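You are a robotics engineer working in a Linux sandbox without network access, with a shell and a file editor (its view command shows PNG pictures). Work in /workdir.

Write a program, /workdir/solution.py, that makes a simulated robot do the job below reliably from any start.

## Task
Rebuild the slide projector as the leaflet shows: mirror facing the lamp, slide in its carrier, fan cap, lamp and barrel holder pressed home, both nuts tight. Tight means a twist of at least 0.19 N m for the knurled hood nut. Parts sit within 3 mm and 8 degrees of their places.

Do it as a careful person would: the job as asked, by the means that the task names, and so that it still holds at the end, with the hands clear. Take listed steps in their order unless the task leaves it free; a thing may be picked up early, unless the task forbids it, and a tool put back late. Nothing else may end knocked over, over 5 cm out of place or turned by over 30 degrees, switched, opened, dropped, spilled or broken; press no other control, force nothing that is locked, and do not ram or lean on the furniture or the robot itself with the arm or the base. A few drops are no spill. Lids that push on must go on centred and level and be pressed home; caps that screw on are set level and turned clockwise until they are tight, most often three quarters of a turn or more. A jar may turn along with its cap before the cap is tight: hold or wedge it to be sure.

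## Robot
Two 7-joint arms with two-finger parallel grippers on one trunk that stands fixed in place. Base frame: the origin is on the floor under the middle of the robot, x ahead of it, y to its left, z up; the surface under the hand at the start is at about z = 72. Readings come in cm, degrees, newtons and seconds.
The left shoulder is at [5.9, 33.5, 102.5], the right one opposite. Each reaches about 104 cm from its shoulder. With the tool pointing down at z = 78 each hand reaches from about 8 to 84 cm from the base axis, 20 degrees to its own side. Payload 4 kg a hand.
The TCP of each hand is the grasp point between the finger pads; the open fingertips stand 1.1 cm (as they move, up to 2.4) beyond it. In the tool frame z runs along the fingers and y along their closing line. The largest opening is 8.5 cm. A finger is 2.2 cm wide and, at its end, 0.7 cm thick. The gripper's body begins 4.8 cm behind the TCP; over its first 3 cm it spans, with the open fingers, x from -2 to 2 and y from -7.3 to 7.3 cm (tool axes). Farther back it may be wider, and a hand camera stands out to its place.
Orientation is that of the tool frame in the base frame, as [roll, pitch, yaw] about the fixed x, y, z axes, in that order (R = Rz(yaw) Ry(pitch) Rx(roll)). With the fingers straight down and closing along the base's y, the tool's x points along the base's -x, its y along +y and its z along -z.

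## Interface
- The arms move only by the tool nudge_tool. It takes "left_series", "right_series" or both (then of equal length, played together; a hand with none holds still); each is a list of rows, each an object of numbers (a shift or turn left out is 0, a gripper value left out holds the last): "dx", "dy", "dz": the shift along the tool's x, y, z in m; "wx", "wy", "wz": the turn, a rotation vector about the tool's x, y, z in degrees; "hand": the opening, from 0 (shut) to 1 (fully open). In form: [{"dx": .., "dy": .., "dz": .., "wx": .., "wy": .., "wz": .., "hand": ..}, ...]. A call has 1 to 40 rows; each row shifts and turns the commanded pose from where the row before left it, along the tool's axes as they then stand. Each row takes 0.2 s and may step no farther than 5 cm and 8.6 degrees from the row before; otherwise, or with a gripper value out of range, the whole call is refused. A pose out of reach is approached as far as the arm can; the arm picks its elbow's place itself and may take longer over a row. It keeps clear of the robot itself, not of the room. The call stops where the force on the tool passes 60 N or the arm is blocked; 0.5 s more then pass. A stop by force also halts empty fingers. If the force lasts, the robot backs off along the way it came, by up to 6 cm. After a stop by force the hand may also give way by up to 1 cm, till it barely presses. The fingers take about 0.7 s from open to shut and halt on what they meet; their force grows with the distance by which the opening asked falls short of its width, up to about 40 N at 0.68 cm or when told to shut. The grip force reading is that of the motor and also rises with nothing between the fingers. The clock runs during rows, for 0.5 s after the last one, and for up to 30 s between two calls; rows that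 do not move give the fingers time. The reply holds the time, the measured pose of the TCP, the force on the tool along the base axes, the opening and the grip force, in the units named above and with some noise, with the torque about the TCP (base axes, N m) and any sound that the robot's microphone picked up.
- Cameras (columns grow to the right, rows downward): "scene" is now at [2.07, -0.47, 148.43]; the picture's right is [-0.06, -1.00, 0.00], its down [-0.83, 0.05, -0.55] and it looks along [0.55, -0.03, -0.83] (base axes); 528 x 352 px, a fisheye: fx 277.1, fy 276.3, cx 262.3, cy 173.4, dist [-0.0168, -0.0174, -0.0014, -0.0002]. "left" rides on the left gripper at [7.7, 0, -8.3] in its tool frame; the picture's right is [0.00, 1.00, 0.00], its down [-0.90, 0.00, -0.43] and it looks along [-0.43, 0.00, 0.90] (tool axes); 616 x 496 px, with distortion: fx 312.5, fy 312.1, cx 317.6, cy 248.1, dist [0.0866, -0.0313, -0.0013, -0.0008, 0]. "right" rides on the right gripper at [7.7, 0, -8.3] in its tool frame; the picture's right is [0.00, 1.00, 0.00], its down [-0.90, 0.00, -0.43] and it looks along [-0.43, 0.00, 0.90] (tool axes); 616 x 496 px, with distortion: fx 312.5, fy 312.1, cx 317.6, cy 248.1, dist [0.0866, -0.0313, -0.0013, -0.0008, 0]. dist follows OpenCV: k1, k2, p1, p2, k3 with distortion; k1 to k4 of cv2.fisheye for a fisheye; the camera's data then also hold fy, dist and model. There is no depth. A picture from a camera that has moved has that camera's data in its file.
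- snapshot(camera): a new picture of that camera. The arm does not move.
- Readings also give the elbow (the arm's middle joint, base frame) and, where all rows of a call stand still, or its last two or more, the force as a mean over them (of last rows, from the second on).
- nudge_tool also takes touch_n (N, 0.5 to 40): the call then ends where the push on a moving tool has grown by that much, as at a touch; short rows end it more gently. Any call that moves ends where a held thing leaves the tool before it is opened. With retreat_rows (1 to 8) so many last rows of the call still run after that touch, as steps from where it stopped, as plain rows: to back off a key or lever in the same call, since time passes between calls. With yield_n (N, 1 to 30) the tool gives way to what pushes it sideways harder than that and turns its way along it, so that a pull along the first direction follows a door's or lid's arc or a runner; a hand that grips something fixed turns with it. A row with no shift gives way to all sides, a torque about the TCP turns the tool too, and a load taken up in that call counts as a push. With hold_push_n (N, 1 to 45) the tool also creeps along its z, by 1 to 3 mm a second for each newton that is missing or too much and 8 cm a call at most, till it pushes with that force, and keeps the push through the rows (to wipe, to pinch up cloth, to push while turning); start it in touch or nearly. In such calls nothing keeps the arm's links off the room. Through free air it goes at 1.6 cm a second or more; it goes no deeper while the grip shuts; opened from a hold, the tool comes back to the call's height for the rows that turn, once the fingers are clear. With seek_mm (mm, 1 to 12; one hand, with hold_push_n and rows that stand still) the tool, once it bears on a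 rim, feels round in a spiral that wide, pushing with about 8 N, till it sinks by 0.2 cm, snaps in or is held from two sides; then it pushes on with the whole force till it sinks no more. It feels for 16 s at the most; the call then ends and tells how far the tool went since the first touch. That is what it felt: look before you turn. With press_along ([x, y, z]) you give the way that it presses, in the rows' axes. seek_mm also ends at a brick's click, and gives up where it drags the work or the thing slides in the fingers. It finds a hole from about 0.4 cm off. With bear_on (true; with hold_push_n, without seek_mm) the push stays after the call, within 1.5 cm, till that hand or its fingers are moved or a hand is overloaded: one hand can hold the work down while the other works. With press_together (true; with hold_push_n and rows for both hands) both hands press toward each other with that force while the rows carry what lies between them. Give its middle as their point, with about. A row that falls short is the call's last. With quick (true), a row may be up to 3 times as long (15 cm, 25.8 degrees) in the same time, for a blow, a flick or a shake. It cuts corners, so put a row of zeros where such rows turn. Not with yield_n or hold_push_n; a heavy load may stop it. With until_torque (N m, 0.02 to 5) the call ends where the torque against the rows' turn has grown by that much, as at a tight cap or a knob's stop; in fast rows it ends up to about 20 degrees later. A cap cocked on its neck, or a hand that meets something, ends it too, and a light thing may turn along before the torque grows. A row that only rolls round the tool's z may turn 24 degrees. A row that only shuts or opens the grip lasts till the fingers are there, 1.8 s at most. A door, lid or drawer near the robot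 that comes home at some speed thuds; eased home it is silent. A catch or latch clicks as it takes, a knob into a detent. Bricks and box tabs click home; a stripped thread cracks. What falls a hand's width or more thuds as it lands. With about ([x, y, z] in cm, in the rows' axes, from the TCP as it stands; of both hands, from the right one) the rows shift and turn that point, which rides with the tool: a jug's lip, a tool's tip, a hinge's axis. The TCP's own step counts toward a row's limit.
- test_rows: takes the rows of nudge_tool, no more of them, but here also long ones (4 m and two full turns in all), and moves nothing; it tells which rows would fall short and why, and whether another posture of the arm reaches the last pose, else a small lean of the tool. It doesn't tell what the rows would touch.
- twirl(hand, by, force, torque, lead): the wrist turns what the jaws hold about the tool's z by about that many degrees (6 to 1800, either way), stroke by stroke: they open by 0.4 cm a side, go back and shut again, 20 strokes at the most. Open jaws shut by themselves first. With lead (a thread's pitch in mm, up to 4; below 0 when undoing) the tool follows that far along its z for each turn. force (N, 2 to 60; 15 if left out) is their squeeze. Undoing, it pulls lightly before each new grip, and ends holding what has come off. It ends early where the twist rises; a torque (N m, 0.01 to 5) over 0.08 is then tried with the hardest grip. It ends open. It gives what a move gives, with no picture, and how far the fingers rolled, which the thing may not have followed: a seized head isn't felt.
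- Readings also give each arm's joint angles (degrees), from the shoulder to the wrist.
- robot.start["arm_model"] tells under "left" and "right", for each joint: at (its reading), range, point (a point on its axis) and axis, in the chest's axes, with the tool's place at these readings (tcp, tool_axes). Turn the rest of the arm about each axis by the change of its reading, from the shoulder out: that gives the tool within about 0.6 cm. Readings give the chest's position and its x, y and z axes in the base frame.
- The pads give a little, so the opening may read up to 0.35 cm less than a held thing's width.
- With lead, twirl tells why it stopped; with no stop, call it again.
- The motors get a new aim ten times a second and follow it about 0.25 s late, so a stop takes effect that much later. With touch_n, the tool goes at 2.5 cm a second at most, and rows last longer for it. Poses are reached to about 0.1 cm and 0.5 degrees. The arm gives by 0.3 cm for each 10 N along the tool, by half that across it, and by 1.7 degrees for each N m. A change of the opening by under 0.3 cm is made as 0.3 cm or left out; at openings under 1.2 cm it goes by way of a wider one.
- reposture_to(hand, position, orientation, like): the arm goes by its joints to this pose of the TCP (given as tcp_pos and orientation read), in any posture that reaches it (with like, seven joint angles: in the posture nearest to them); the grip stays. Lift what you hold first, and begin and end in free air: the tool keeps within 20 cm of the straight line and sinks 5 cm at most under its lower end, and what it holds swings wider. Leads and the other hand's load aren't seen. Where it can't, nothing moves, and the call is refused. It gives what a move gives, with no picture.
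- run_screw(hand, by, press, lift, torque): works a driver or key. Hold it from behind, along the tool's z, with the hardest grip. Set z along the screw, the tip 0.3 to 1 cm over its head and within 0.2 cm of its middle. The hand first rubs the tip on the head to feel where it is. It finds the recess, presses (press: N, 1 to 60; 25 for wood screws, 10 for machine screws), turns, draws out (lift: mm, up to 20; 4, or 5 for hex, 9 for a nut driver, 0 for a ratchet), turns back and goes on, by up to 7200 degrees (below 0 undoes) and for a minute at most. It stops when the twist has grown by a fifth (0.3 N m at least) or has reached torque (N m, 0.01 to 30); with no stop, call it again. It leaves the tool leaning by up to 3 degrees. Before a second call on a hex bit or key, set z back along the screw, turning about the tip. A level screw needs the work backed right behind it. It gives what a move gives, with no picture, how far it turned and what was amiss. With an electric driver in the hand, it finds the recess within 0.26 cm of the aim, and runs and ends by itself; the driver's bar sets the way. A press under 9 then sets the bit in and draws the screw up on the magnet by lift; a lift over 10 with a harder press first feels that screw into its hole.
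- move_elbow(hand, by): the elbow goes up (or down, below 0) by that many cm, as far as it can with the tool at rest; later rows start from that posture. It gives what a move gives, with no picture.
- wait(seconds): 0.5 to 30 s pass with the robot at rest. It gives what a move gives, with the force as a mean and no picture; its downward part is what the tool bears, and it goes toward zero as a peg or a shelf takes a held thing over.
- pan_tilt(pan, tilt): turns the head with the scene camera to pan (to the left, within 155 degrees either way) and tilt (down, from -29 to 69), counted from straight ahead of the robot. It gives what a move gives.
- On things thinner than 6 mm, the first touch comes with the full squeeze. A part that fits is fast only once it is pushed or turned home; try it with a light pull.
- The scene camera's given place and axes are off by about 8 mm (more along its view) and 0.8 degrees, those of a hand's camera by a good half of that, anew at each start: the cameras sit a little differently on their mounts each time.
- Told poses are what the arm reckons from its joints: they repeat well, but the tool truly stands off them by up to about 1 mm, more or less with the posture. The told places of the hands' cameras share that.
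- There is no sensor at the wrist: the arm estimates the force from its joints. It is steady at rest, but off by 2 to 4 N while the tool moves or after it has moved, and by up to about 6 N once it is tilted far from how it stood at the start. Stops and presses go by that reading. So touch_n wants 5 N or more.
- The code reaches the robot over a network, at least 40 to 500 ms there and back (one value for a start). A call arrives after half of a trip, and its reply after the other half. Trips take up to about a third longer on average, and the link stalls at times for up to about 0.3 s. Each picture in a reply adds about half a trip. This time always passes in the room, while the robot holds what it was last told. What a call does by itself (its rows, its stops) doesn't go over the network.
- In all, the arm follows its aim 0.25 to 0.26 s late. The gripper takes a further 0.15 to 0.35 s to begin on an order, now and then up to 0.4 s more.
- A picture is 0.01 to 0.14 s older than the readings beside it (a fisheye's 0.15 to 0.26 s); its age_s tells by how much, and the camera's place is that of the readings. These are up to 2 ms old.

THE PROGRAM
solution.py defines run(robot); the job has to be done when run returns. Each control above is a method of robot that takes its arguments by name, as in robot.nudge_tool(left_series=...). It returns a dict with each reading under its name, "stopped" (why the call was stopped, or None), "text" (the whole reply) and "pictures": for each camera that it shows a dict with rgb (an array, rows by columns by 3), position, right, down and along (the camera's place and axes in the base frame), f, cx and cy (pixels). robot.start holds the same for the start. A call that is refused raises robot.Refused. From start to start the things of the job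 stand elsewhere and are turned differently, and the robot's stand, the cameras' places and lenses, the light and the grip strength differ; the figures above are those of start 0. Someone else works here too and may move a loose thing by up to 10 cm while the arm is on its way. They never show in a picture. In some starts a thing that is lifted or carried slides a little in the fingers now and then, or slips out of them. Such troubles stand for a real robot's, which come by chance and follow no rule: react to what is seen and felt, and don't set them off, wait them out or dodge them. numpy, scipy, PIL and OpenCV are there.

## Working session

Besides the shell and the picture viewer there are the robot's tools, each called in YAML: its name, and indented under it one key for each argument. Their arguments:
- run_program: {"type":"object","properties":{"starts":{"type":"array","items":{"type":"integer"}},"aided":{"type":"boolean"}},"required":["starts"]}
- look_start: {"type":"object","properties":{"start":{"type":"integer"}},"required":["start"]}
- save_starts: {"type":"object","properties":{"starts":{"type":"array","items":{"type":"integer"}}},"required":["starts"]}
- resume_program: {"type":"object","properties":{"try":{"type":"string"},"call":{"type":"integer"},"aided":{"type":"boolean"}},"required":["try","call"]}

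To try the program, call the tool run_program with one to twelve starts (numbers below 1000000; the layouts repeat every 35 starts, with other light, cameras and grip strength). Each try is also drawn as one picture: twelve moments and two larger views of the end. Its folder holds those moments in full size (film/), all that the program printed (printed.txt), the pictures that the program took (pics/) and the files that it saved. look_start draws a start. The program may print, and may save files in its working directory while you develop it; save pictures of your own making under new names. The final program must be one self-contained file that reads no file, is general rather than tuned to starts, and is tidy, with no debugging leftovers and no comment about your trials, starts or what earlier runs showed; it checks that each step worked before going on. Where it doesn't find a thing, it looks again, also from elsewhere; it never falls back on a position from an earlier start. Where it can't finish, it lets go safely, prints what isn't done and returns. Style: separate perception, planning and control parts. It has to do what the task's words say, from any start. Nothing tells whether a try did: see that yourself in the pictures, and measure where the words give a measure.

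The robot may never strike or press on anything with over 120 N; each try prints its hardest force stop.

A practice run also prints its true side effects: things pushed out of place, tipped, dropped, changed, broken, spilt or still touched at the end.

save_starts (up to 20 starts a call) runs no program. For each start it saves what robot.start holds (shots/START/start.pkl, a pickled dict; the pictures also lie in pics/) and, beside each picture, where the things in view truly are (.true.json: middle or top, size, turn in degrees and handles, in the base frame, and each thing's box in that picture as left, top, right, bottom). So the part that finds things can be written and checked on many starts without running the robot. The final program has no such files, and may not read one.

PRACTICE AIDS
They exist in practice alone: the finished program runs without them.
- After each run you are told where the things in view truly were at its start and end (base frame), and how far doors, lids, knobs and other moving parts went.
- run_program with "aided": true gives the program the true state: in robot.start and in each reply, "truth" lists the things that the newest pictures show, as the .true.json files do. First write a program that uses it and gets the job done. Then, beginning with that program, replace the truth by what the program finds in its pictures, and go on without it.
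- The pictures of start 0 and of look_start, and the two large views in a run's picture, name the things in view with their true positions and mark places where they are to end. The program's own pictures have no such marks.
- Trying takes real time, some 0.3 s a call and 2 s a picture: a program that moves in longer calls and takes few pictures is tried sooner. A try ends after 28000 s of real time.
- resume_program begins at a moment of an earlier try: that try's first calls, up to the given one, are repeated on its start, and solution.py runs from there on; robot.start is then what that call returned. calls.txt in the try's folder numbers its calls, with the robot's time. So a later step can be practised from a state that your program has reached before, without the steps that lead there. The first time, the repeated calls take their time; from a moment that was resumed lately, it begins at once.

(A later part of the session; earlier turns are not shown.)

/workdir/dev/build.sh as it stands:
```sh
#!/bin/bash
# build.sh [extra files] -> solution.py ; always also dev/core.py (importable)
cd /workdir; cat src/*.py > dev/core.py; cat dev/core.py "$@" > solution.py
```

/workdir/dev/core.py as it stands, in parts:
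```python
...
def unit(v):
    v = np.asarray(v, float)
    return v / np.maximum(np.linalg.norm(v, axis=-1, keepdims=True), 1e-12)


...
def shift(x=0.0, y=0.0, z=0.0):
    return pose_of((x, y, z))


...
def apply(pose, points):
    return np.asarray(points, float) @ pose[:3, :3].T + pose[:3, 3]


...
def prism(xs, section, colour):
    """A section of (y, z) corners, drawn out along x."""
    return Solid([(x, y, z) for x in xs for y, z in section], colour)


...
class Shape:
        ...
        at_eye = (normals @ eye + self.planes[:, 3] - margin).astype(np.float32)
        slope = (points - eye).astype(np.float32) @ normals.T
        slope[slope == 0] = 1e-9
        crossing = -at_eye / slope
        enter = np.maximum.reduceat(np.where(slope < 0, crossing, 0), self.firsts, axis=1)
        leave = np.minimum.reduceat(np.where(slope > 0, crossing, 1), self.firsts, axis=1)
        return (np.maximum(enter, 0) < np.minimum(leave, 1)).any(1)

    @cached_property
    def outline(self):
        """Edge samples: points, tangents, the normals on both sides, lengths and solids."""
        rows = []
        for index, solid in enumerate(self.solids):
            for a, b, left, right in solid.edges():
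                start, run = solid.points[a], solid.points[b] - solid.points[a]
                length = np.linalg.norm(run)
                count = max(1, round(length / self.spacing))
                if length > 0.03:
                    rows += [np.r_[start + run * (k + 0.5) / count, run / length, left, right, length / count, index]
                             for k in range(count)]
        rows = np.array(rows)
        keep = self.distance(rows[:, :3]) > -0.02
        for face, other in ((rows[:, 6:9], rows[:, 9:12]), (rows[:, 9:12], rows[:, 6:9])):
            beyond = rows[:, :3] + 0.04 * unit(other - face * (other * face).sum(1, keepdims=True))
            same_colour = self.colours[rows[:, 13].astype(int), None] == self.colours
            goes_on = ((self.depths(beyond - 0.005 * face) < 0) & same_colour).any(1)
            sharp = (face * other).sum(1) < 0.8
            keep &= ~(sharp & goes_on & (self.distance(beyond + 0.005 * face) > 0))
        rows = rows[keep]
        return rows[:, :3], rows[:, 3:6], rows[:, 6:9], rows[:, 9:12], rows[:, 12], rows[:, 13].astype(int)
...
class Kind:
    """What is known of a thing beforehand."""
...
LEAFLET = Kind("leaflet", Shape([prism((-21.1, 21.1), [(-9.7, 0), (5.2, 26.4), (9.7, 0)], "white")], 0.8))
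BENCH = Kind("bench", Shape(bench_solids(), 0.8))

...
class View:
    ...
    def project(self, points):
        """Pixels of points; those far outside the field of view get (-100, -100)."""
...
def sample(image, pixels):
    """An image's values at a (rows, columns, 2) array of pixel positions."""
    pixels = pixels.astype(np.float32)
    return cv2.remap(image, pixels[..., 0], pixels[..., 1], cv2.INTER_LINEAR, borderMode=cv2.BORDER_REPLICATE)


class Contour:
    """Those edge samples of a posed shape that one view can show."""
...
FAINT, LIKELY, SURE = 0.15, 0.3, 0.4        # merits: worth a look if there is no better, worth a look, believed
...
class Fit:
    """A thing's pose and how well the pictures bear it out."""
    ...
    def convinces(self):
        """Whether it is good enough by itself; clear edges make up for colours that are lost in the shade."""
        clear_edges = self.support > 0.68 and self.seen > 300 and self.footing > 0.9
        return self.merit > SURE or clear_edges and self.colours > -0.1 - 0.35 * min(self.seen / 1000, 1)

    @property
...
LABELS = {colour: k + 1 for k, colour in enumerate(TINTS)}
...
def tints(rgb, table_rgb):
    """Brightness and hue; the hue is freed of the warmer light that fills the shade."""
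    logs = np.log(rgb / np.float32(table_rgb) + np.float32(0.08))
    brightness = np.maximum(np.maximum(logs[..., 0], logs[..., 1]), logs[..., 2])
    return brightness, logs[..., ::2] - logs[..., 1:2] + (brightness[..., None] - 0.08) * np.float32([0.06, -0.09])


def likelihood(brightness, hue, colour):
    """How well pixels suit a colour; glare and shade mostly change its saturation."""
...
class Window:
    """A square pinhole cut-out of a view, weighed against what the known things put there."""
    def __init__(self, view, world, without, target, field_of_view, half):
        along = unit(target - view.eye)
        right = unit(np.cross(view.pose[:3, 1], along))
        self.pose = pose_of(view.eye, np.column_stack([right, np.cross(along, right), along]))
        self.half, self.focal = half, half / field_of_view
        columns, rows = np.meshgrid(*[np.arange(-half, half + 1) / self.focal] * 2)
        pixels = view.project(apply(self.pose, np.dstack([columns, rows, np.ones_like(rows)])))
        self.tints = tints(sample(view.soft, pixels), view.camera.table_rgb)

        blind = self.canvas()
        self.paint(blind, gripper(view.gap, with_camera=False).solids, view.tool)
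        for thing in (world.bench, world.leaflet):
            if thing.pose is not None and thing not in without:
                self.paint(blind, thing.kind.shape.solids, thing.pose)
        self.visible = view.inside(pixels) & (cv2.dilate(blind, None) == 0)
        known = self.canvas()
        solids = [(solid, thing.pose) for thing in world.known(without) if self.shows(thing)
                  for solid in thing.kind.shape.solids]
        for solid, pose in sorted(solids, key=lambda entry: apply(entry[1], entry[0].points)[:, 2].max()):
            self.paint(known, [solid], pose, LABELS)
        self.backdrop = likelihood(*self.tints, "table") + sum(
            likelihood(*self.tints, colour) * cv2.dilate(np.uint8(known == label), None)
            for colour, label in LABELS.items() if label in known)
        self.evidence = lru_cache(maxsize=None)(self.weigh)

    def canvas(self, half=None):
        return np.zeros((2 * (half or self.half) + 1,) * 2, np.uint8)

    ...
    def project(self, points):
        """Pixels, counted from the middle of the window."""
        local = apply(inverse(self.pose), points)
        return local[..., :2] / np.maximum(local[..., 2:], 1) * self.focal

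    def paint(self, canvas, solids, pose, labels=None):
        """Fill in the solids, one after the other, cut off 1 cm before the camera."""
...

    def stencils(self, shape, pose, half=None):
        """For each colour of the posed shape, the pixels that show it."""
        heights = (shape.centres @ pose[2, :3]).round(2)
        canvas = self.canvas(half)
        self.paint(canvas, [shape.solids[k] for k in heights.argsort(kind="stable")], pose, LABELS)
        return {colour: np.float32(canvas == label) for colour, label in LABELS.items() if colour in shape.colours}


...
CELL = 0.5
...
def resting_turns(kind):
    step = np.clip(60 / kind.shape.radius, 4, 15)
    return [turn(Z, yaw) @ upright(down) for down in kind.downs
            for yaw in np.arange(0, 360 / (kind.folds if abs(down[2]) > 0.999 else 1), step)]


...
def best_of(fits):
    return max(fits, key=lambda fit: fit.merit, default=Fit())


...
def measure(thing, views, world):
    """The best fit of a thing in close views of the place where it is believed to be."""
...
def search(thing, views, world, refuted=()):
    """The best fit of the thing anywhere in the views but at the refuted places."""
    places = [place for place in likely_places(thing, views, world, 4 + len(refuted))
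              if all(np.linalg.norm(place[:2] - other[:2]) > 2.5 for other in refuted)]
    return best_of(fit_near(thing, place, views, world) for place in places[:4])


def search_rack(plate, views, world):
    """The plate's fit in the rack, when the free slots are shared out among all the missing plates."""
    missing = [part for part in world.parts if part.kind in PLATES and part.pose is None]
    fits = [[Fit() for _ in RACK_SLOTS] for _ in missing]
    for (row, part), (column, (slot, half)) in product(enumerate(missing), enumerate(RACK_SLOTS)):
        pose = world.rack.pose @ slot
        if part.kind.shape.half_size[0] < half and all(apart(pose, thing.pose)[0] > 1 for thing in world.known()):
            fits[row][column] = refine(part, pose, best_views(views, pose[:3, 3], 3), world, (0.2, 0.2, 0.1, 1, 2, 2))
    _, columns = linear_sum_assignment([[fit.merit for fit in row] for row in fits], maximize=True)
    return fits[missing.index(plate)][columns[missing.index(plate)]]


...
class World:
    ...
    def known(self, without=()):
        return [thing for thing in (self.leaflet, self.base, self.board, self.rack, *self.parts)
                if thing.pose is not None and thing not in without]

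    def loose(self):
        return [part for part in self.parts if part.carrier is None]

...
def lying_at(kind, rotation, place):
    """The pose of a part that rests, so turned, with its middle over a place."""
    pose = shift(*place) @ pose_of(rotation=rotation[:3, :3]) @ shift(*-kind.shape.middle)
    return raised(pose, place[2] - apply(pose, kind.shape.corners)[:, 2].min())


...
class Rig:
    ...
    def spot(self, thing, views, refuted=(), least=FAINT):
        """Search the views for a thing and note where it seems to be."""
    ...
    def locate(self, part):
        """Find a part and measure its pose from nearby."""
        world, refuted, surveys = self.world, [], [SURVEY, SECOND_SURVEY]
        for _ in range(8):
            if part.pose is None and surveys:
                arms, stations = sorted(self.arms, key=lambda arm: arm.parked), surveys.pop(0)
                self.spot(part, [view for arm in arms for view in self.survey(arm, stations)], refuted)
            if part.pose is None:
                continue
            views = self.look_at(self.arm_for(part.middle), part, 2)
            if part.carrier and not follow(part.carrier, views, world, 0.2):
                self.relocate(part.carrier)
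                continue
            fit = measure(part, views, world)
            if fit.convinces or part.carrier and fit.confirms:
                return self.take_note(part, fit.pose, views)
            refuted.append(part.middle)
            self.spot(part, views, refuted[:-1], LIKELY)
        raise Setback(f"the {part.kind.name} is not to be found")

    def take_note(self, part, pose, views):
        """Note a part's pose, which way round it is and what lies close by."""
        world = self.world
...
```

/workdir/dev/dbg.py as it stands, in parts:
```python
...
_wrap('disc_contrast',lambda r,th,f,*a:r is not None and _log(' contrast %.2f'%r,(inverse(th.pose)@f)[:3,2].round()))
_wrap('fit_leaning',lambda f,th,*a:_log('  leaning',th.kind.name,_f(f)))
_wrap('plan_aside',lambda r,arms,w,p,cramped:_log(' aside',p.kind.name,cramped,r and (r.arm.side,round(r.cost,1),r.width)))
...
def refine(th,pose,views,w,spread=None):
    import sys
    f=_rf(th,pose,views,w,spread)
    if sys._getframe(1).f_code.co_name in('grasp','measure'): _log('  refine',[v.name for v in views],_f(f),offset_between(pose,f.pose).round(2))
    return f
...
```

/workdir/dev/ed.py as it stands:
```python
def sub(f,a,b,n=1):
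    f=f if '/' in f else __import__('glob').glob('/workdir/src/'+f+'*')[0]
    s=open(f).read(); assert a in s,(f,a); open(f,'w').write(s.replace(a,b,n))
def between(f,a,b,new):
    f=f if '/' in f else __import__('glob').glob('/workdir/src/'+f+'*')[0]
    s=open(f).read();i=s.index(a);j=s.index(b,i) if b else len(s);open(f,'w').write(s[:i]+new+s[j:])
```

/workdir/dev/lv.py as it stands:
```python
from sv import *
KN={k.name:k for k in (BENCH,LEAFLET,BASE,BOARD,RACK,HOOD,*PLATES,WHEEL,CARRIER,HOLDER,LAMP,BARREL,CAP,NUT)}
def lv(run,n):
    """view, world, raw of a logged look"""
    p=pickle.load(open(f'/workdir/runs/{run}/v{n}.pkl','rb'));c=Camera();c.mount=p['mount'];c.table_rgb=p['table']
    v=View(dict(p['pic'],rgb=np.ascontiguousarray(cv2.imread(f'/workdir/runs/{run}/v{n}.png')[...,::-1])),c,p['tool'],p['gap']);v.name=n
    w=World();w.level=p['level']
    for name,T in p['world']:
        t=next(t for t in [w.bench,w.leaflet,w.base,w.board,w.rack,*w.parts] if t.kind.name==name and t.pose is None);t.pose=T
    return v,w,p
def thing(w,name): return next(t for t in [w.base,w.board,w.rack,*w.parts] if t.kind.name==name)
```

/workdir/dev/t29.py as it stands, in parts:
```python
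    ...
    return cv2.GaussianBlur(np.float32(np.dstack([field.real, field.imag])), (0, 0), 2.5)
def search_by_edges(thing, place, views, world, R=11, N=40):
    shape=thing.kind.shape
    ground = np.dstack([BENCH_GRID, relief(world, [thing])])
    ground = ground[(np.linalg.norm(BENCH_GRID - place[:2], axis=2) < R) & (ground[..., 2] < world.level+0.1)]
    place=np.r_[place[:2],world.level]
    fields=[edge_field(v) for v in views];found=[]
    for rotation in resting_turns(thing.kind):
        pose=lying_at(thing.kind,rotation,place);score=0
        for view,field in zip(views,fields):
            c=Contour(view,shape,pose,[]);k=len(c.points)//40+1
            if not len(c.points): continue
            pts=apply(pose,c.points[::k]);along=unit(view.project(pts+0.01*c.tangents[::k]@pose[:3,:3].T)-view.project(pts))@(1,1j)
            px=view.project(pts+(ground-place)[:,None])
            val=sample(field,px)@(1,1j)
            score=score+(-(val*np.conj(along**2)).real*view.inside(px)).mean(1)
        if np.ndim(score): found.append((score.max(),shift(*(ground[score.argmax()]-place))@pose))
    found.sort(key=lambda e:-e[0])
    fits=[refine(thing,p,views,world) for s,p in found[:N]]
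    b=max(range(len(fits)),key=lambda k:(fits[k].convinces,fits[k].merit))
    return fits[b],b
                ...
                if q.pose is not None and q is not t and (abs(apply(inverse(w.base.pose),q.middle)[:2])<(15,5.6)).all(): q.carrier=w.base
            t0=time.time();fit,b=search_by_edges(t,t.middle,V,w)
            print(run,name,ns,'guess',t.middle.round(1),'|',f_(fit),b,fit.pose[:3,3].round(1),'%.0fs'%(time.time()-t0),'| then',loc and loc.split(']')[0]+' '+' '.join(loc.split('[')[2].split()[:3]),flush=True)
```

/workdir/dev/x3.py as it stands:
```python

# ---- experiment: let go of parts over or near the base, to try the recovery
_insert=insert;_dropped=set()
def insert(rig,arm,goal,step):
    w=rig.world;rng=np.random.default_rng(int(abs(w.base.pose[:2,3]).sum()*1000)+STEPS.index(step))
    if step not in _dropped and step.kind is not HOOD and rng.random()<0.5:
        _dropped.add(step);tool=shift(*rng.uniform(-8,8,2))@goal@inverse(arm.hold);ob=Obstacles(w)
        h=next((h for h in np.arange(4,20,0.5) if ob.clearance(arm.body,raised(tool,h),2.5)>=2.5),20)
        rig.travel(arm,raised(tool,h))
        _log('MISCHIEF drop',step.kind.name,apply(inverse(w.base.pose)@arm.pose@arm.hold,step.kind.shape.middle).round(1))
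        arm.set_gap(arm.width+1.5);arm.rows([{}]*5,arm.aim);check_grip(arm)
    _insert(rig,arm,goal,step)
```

```bash
cd /workdir/dev; python3 - <<'E'
from ed import *
sub('35','''        self.backdrop = likelihood(*self.tints, "table") + sum(''','''        self.bare = self.visible & (cv2.dilate(known, None, iterations=2) == 0)
        self.backdrop = likelihood(*self.tints, "table") + sum(''')
sub('35','''    def stencils(self, shape, pose, half=None):''','''    @cached_property
    def edges(self):
        """The edges on the bare table, blurred; their directions are doubled, as complex numbers in two layers."""
        slope = cv2.Sobel(self.tints[0], -1, 0, 1) - 1j * cv2.Sobel(self.tints[0], -1, 1, 0)
        field = slope ** 2 / (abs(slope) ** 2 + 0.1) * self.bare
        return cv2.GaussianBlur(np.float32(np.dstack([field.real, field.imag])), (0, 0), 2.5)

    def edge_agreement(self, points, tangents, shifts):
        """For each shift, how well the edge samples so shifted lie along edges on the bare table."""
        along = unit(self.project(points + 0.01 * tangents) - self.project(points)) @ (1, 1j)
        found = sample(self.edges, self.project(points + shifts[:, None]) + self.half) @ (1, 1j)
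        return (found / along ** 2).real.mean(1)

    def stencils(self, shape, pose, half=None):''')
sub('40','''def search_rack(plate, views, world):''','''def search_by_edges(part, place, views, world):
    """The best fit of the part on the table all round a place, going by its edges: shade can hide its colours."""
    place, shape = np.r_[place[:2], world.level], part.kind.shape
    shifts = np.array([(x, y, 0) for x, y in product(np.arange(-11, 11, CELL), repeat=2)])
    windows = [Window(view, world, [part, *world.loose()], place, 0.9, 280) for view in views]
    found = []
    for rotation in resting_turns(part.kind):
        pose, scores = lying_at(part.kind, rotation, place), np.zeros(len(shifts))
        for window, contour in zip(windows, [Contour(view, shape, pose, []) for view in views]):
            some = slice(None, None, len(contour.points) // 40 + 1)
            if len(contour.points) > 3:
                scores += window.edge_agreement(apply(pose, contour.points[some]),
                                                contour.tangents[some] @ pose[:3, :3].T, shifts)
        found.append((scores.max(), shift(*shifts[scores.argmax()]) @ pose))
    return best_of(refine(part, pose, views, world) for _, pose in sorted(found, key=lambda entry: -entry[0])[:30])


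def search_rack(plate, views, world):''')
E
./build.sh dev/dbg.py; sed -i 's/^def search_by_edges/def old_search/; s/fit,b=search_by_edges(t,t.middle,V,w)/fit,b=search_by_edges(t,t.middle,V,w),0/' t29.py; python3 t29.py 037 | cut -c1-200
```

```text
037_start1 mirror [256, 259] guess [56.6 10.5 84.5] | sup 0.43 seen 316 col -0.34 ft 0.9 m 0.05 conv False 0 [67.1 -0.9 74.4] 2s | then [265 556 37.25 15.65 72.28
037_start1 steel-framed lens [402, 405] guess [61.1  3.2 80.5] | sup 0.49 seen 768 col -0.37 ft 1.0 m 0.06 conv False 0 [67.6 -4.1 74.3] 2s | then [500 970 59.82 1.3 77.54
037_start1 hood nut [680, 685] guess [69.4 24.2 72.8] | sup 0.69 seen 515 col 0.52 ft 1.0 m 0.63 conv True 0 [69.5 24.2 72. ] 2s | then [685 1375 69.47 24.22 71.97
037_start1 slide carrier [818, 821] guess [55.4  4.5 85.1] | sup 0.22 seen 634 col -0.80 ft 0.3 m 0.00 conv False 0 [54.5  9.7 75.3] 2s | then [821 1985 55.44 4.54 82.91
037_start1 slide [879, 882] guess [52.8  6.4 85.5] | sup 0.86 seen 730 col 0.83 ft 1.0 m 0.88 conv True 0 [50.   3.6 72.1] 2s | then [890 2129 50.02 3.61 72.17
037_start12 fan cap [107, 112] guess [56.1  6.3 78.6] | sup 0.54 seen 107 col 0.41 ft 1.0 m 0.32 conv False 0 [65.6 -5.7 73. ] 2s | then [120 265 66.27 -5.27 72.84
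037_start12 mirror [401, 404] guess [58.2  7.  80.6] | sup 0.82 seen 694 col 0.09 ft 1.0 m 0.45 conv True 0 [66.   6.5 74.5] 2s | then None
037_start17 lamp [212, 215] guess [59.3 -7.7 79.6] | sup 0.76 seen 742 col 0.64 ft 1.0 m 0.77 conv True 0 [64.2 -8.  73.2] 3s | then [221 527 64.17 -8.01 73.19
037_start17 brass-framed lens [356, 359] guess [48.4 -6.2 77.8] | sup 0.83 seen 1034 col 0.47 ft 1.0 m 0.76 conv True 0 [42.6 -6.  74.5] 2s | then [365 843 42.56 -6.04 74.52
037_start17 hood nut [531, 534] guess [52.2  4.6 85.1] | sup 0.13 seen 193 col -0.83 ft 1.0 m 0.00 conv False 0 [58.  14.2 73.2] 2s | then [534 1156 52.18 4.57 82.82
037_start17 slide carrier [640, 643] guess [48.9 -4.  85.2] | sup 0.83 seen 960 col 0.48 ft 1.0 m 0.77 conv True 0 [40.9  2.  72.7] 3s | then [651 1760 40.91 2.06 72.68
037_start2 fan wheel [72, 75] guess [63.3 -4.8 79.4] | sup 0.16 seen 792 col -0.38 ft 1.0 m 0.02 conv False 0 [74.  -5.3 74.7] 3s | then [81 178 76.45 -5.32 72.05
037_start2 fan cap [141, 146] guess [61.9 -0.4 78.7] | sup 0.37 seen 166 col -0.96 ft 1.0 m 0.00 conv False 0 [ 66.4 -11.6  72.4] 1s | then [255 443 62.35 -0.2 75.78
037_start22 steel-framed lens [350, 353] guess [ 52.6 -16.9  77.7] | sup 0.83 seen 1027 col -0.03 ft 1.0 m 0.37 conv True 0 [ 49.3 -17.1  74.5] 3s | then [385 771 49.31 -17.05 74.5
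037_start22 slide [603, 606] guess [ 60.7 -18.4  80.2] | sup 0.33 seen 252 col -0.65 ft 0.1 m 0.00 conv False 0 [ 49.9 -27.8  74.3] 2s | then [613 1562 35.94 -16. 72.17
037_start22 barrel holder [735, 738] guess [ 67.6 -21.   78. ] | sup 0.44 seen 692 col -0.22 ft 0.9 m 0.10 conv False 0 [ 77.4 -27.3  75. ] 3s | then [744 1813 79.98 -27.17 73.94
037_start24 lamp [185, 188] guess [58.  -3.7 81.3] | sup 0.73 seen 660 col 0.57 ft 1.0 m 0.72 conv True 0 [64.5 -9.7 73.2] 3s | then [194 405 64.41 -9.64 73.2
037_start24 steel-framed lens [377, 380] guess [46.9 -8.9 77.8] | sup 0.85 seen 965 col 0.10 ft 1.0 m 0.48 conv True 0 [40.7 -8.9 74.5] 2s | then [386 737 40.64 -8.85 74.54
037_start24 hood nut [481, 484] guess [54.4  7.3 83.8] | sup 0.36 seen 268 col -0.09 ft 1.0 m 0.12 conv False 0 [57.8 15.5 72.9] 2s | then [484 914 54.47 7.21 82.93
037_start24 slide [625, 628] guess [ 58.5 -11.7  80.3] | sup 0.43 seen 817 col 0.09 ft 1.0 m 0.24 conv False 0 [ 67.6 -10.8  74.5] 2s | then [634 1545 66.95 -10.98 74.53
037_start31 fan cap [107, 111] guess [55.8 15.4 77. ] | sup 0.80 seen 192 col 0.12 ft 1.0 m 0.38 conv False 0 [57.6 16.9 73. ] 1s | then [190 379 83.71 -15.32 73.16
037_start7 lamp [160, 163] guess [60.7  8.1 78.3] | sup 0.27 seen 322 col -0.63 ft 0.1 m 0.00 conv False 0 [67.9 -2.5 72.9] 3s | then [171 404 61.47 8.68 73.29
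037_start7 green heat filter [432, 435] guess [47.7  3.5 78.6] | sup 0.78 seen 1004 col 0.42 ft 1.0 m 0.67 conv True 0 [43.3  3.6 74.6] 2s | then [441 933 43.35 3.56 74.58
037_start7 steel-framed lens [498, 501] guess [61.4 -2.4 78.1] | sup 0.74 seen 870 col 0.25 ft 0.4 m 0.22 conv False 0 [65.9 -2.5 74.6] 2s | then [533 1128 80.37 -18.84 75.42
```

```bash
cd /workdir/dev; python3 - <<'E'
from ed import *
sub('20','''BENCH = Kind("bench"''','''LEAFLET_MARGIN = [prism((-22.4, 22.4), [(-10.6, 0), (5.2, 27.4), (10.6, 0)], "white")]     # where its rim may show
BENCH = Kind("bench"''')
sub('35','''        known = self.canvas()
''','''        known = self.canvas()
        if world.leaflet in world.known(without):
            self.paint(known, LEAFLET_MARGIN, world.leaflet.pose, LABELS)
''')
sub('30','''        clear_edges = self.support > 0.68 and self.seen > 300 and self.footing > 0.9
        return self.merit > SURE or clear_edges and self.colours > -0.1 - 0.35 * min(self.seen / 1000, 1)
''','''        if self.support > 0.68 and self.seen > 250 and self.footing > 0.9:
            return self.colours > -0.1 - 0.35 * min(self.seen / 1000, 1)
        return self.merit > SURE and self.support > 0.48
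''')
sub('75','''            refuted.append(part.middle)
            self.spot(part, views, refuted[:-1], LIKELY)
''','''            refuted.append(part.middle)
            self.spot(part, views, refuted[:-1], LIKELY)
            fit = search_by_edges(part, refuted[0], views, world) if len(refuted) == 1 else Fit()
            if fit.convinces:
                part.pose, part.carrier = fit.pose, None
''')
E
sed -i "s/^_wrap('fit_leaning'/_wrap('search_by_edges',lambda f,th,*a:_log('  edges',th.kind.name,_f(f),None if f.pose is None else _p6(f.pose)))\n_wrap('fit_leaning'/" dbg.py
./build.sh dev/dbg.py; cat > t30.py <<'E'
from lv import *
def f_(f): return 'sup %.2f seen %d col %.2f ft %.1f m %.2f conv %s'%(f.support,f.seen,f.colours,f.footing,f.merit,f.convinces)
import re
for run,name in (('037_start7','steel-framed lens'),('037_start31','fan cap')):
    L=open(f'/workdir/runs/{run}/log.txt').read().split('\n')
    for i,l in enumerate(L):
        if 'located '+name in l and float(l.split('[')[2].split()[0])>79:
            n=l[1:].split()[0];r=next(x for x in L[:i] if x.startswith('['+n+' ') and 'refine [' in x)
            ns=[int(x) for x in re.search(r'refine \[(.*?)\]',r).group(1).split(',') if x.strip()]
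            V=[lv(run,n)[0] for n in ns];w=lv(run,ns[-1])[1];t=thing(w,name)
            print(run,ns,f_(measure(t,V,w)))
E
python3 t30.py
```

```text
037_start7 [530, 533] sup 0.30 seen 780 col -0.25 ft 0.9 m 0.07 conv False
037_start7 [683, 686] sup 0.33 seen 575 col 0.00 ft 0.6 m 0.10 conv False
037_start7 [748, 751] sup 0.32 seen 783 col -0.33 ft 1.0 m 0.05 conv False
037_start7 [769, 772] sup 0.32 seen 804 col -0.23 ft 1.0 m 0.08 conv False
037_start7 [781, 785] sup 0.42 seen 1080 col -0.43 ft 0.9 m 0.03 conv False
037_start7 [795, 799] sup 0.33 seen 885 col -0.29 ft 1.0 m 0.06 conv False
037_start7 [1057, 1062] sup 0.34 seen 676 col -0.37 ft 1.0 m 0.04 conv False
037_start7 [1073, 1077] sup 0.04 seen 893 col -0.84 ft 1.0 m 0.00 conv False
037_start7 [1095, 1100] sup 0.23 seen 533 col 0.13 ft 1.0 m 0.13 conv False
037_start7 [1112, 1116] sup 0.10 seen 986 col -0.83 ft 1.0 m 0.00 conv False
037_start7 [1180, 1185] sup 0.40 seen 809 col -0.33 ft 1.0 m 0.06 conv False
037_start7 [1232, 1237] sup 0.21 seen 926 col -0.01 ft 0.9 m 0.09 conv False
037_start7 [1247, 1252] sup 0.31 seen 834 col -0.39 ft 1.0 m 0.03 conv False
037_start7 [1261, 1266] sup 0.53 seen 927 col -0.39 ft 0.7 m 0.04 conv False
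037_start7 [1276, 1280] sup 0.09 seen 969 col -0.77 ft 0.0 m 0.00 conv False
037_start7 [1297, 1302] sup 0.60 seen 565 col 0.00 ft 1.0 m 0.26 conv False
037_start7 [1314, 1318] sup 0.10 seen 983 col -0.84 ft 1.0 m 0.00 conv False
037_start31 [187, 190] sup 0.48 seen 201 col 0.00 ft 0.4 m 0.07 conv False
```

```bash
cd /workdir; grep -B14 -A8 "no clear way" runs/037_start1/log.txt | cut -c1-200 | head -50; grep -l "no clear way" runs/0[23]*/log.txt; dev/build.sh dev/dbg.py dev/x3.py
```

```text
[157 355]   near sup 0.69 seen 1002 col 0.62 ft 1.0 m 0.71 [ 40.1    6.74  73.13  -1.02 100.   -70.37]
[157 355]  located lamp [ 40.1    6.74  73.16  -1.    98.44 -71.1 ] off goal [-17.76  -5.13  -5.42] 90.0 
[157 355]  plan True ('right', np.float64(7.5), np.float64(2.3), 'lean 60 cam +0.9 hd 140', 'lean 30 cam -0.5 hd 140')
[157 355]  - grasp
[158 359]     r nudge_ 1  d [-0.03 -0.04  3.98] miss [-0.03 -0.04 -0.02  0.1  -0.    0.02] F [1.2 0.2 1.4] gap 8.51 
[159 362]     r repost 0  d [ 3.83 -0.4   0.04] miss [ 0.01  0.01  0.02 -0.2   0.11  0.15] F [-0.6  0.3  1.2] gap 8.51 
[160 363]     r nudge_ 2  d [-0.05  0.02 -5.46] miss [-0.04  0.03 -0.04 -0.13  0.18  0.25] F [0.2 2.1 0.1] gap 8.51 
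[162 364]   refine [162] sup 0.82 seen 462 col 0.73 ft 1.0 m 0.80 [-0.02  0.07 -0.03 -0.25 -0.24 -0.3 ]
[163 366]     r nudge_ 1  d [ 0.   -0.01  0.  ] miss [-0.03  0.   -0.01 -0.2   0.11  0.15] F [0.4 2.  0.3] gap 3.51 
[164 369]     r nudge_ 4 {'touch_n': 12} d [ 0.01  0.04 -4.81] miss [ 0.02 -0.01 -0.01 -0.17  0.21  0.03] F [-1.6  0.2  0.2] gap 3.51 
[165 370]     r nudge_ 5 {'touch_n': 7} d [ 0.02  0.   -1.16] miss [ 0.04 -0.01  0.03 -0.23  0.14 -0.07] F [-0.2  0.   0.7] gap 3.51 
[166 372]     r nudge_ 1  d [-0.01  0.   -0.01] miss [ 0.03 -0.01  0.02 -0.23  0.14 -0.07] F [-0.2  0.   0.7] gap 2.28 
[167 374]     r nudge_ 3 {'touch_n': 14} d [ 0.01 -0.03  3.99] miss [ 0.04 -0.04  0.01 -0.23  0.14 -0.07] F [-0.7  0.5 -1.4] gap 2.28 
[169 375]   hand v169 sup 0.71 seen 451 col 0.00 ft 1.0 m 0.31 [ 0.02 -0.01  0.01 -0.01  0.04  0.01] 
[169 375] !! SETBACK there is no clear way
[169 375]  - clear_hand
[170 377]     r nudge_ 3  d [-0.05 -0.02  3.98] miss [-0.02 -0.05 -0.04  0.16  0.06  0.03] F [ 0.2  0.4 -0.3] gap 2.28 
[170 377]  - set_down
[171 379]     r nudge_ 2  d [-0.65 -0.68 -4.01] miss [ 0.   -0.05 -0.05  0.27 -0.05 -0.1 ] F [-1.   0.9  0.2] gap 2.28 
[173 380]   hand v173 sup 0.71 seen 445 col 0.00 ft 1.0 m 0.31 [ 0.    0.    0.   -0.01  0.01  0.01] 
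[174 382]     r nudge_ 3 {'touch_n': 12} d [ 0.03 -0.01 -3.25] miss [ 0.04 -0.04 -0.05  0.23 -0.01 -0.03] F [-0.8  1.3  1. ] gap 2.28 
[175 384]     r nudge_ 5 {'touch_n': 7} d [ 0.06  0.02 -0.75] miss [ 0.1  -0.02  0.3   0.26 -0.15 -0.1 ] F [-1.  -1.2  6. ] gap 2.28 
[175 384]   part in base frame [  0.69 -19.98   1.18 -63.41  63.93   0.14]
runs/030_start153/log.txt
runs/035_start31/log.txt
runs/035_start9/log.txt
runs/037_start1/log.txt
```

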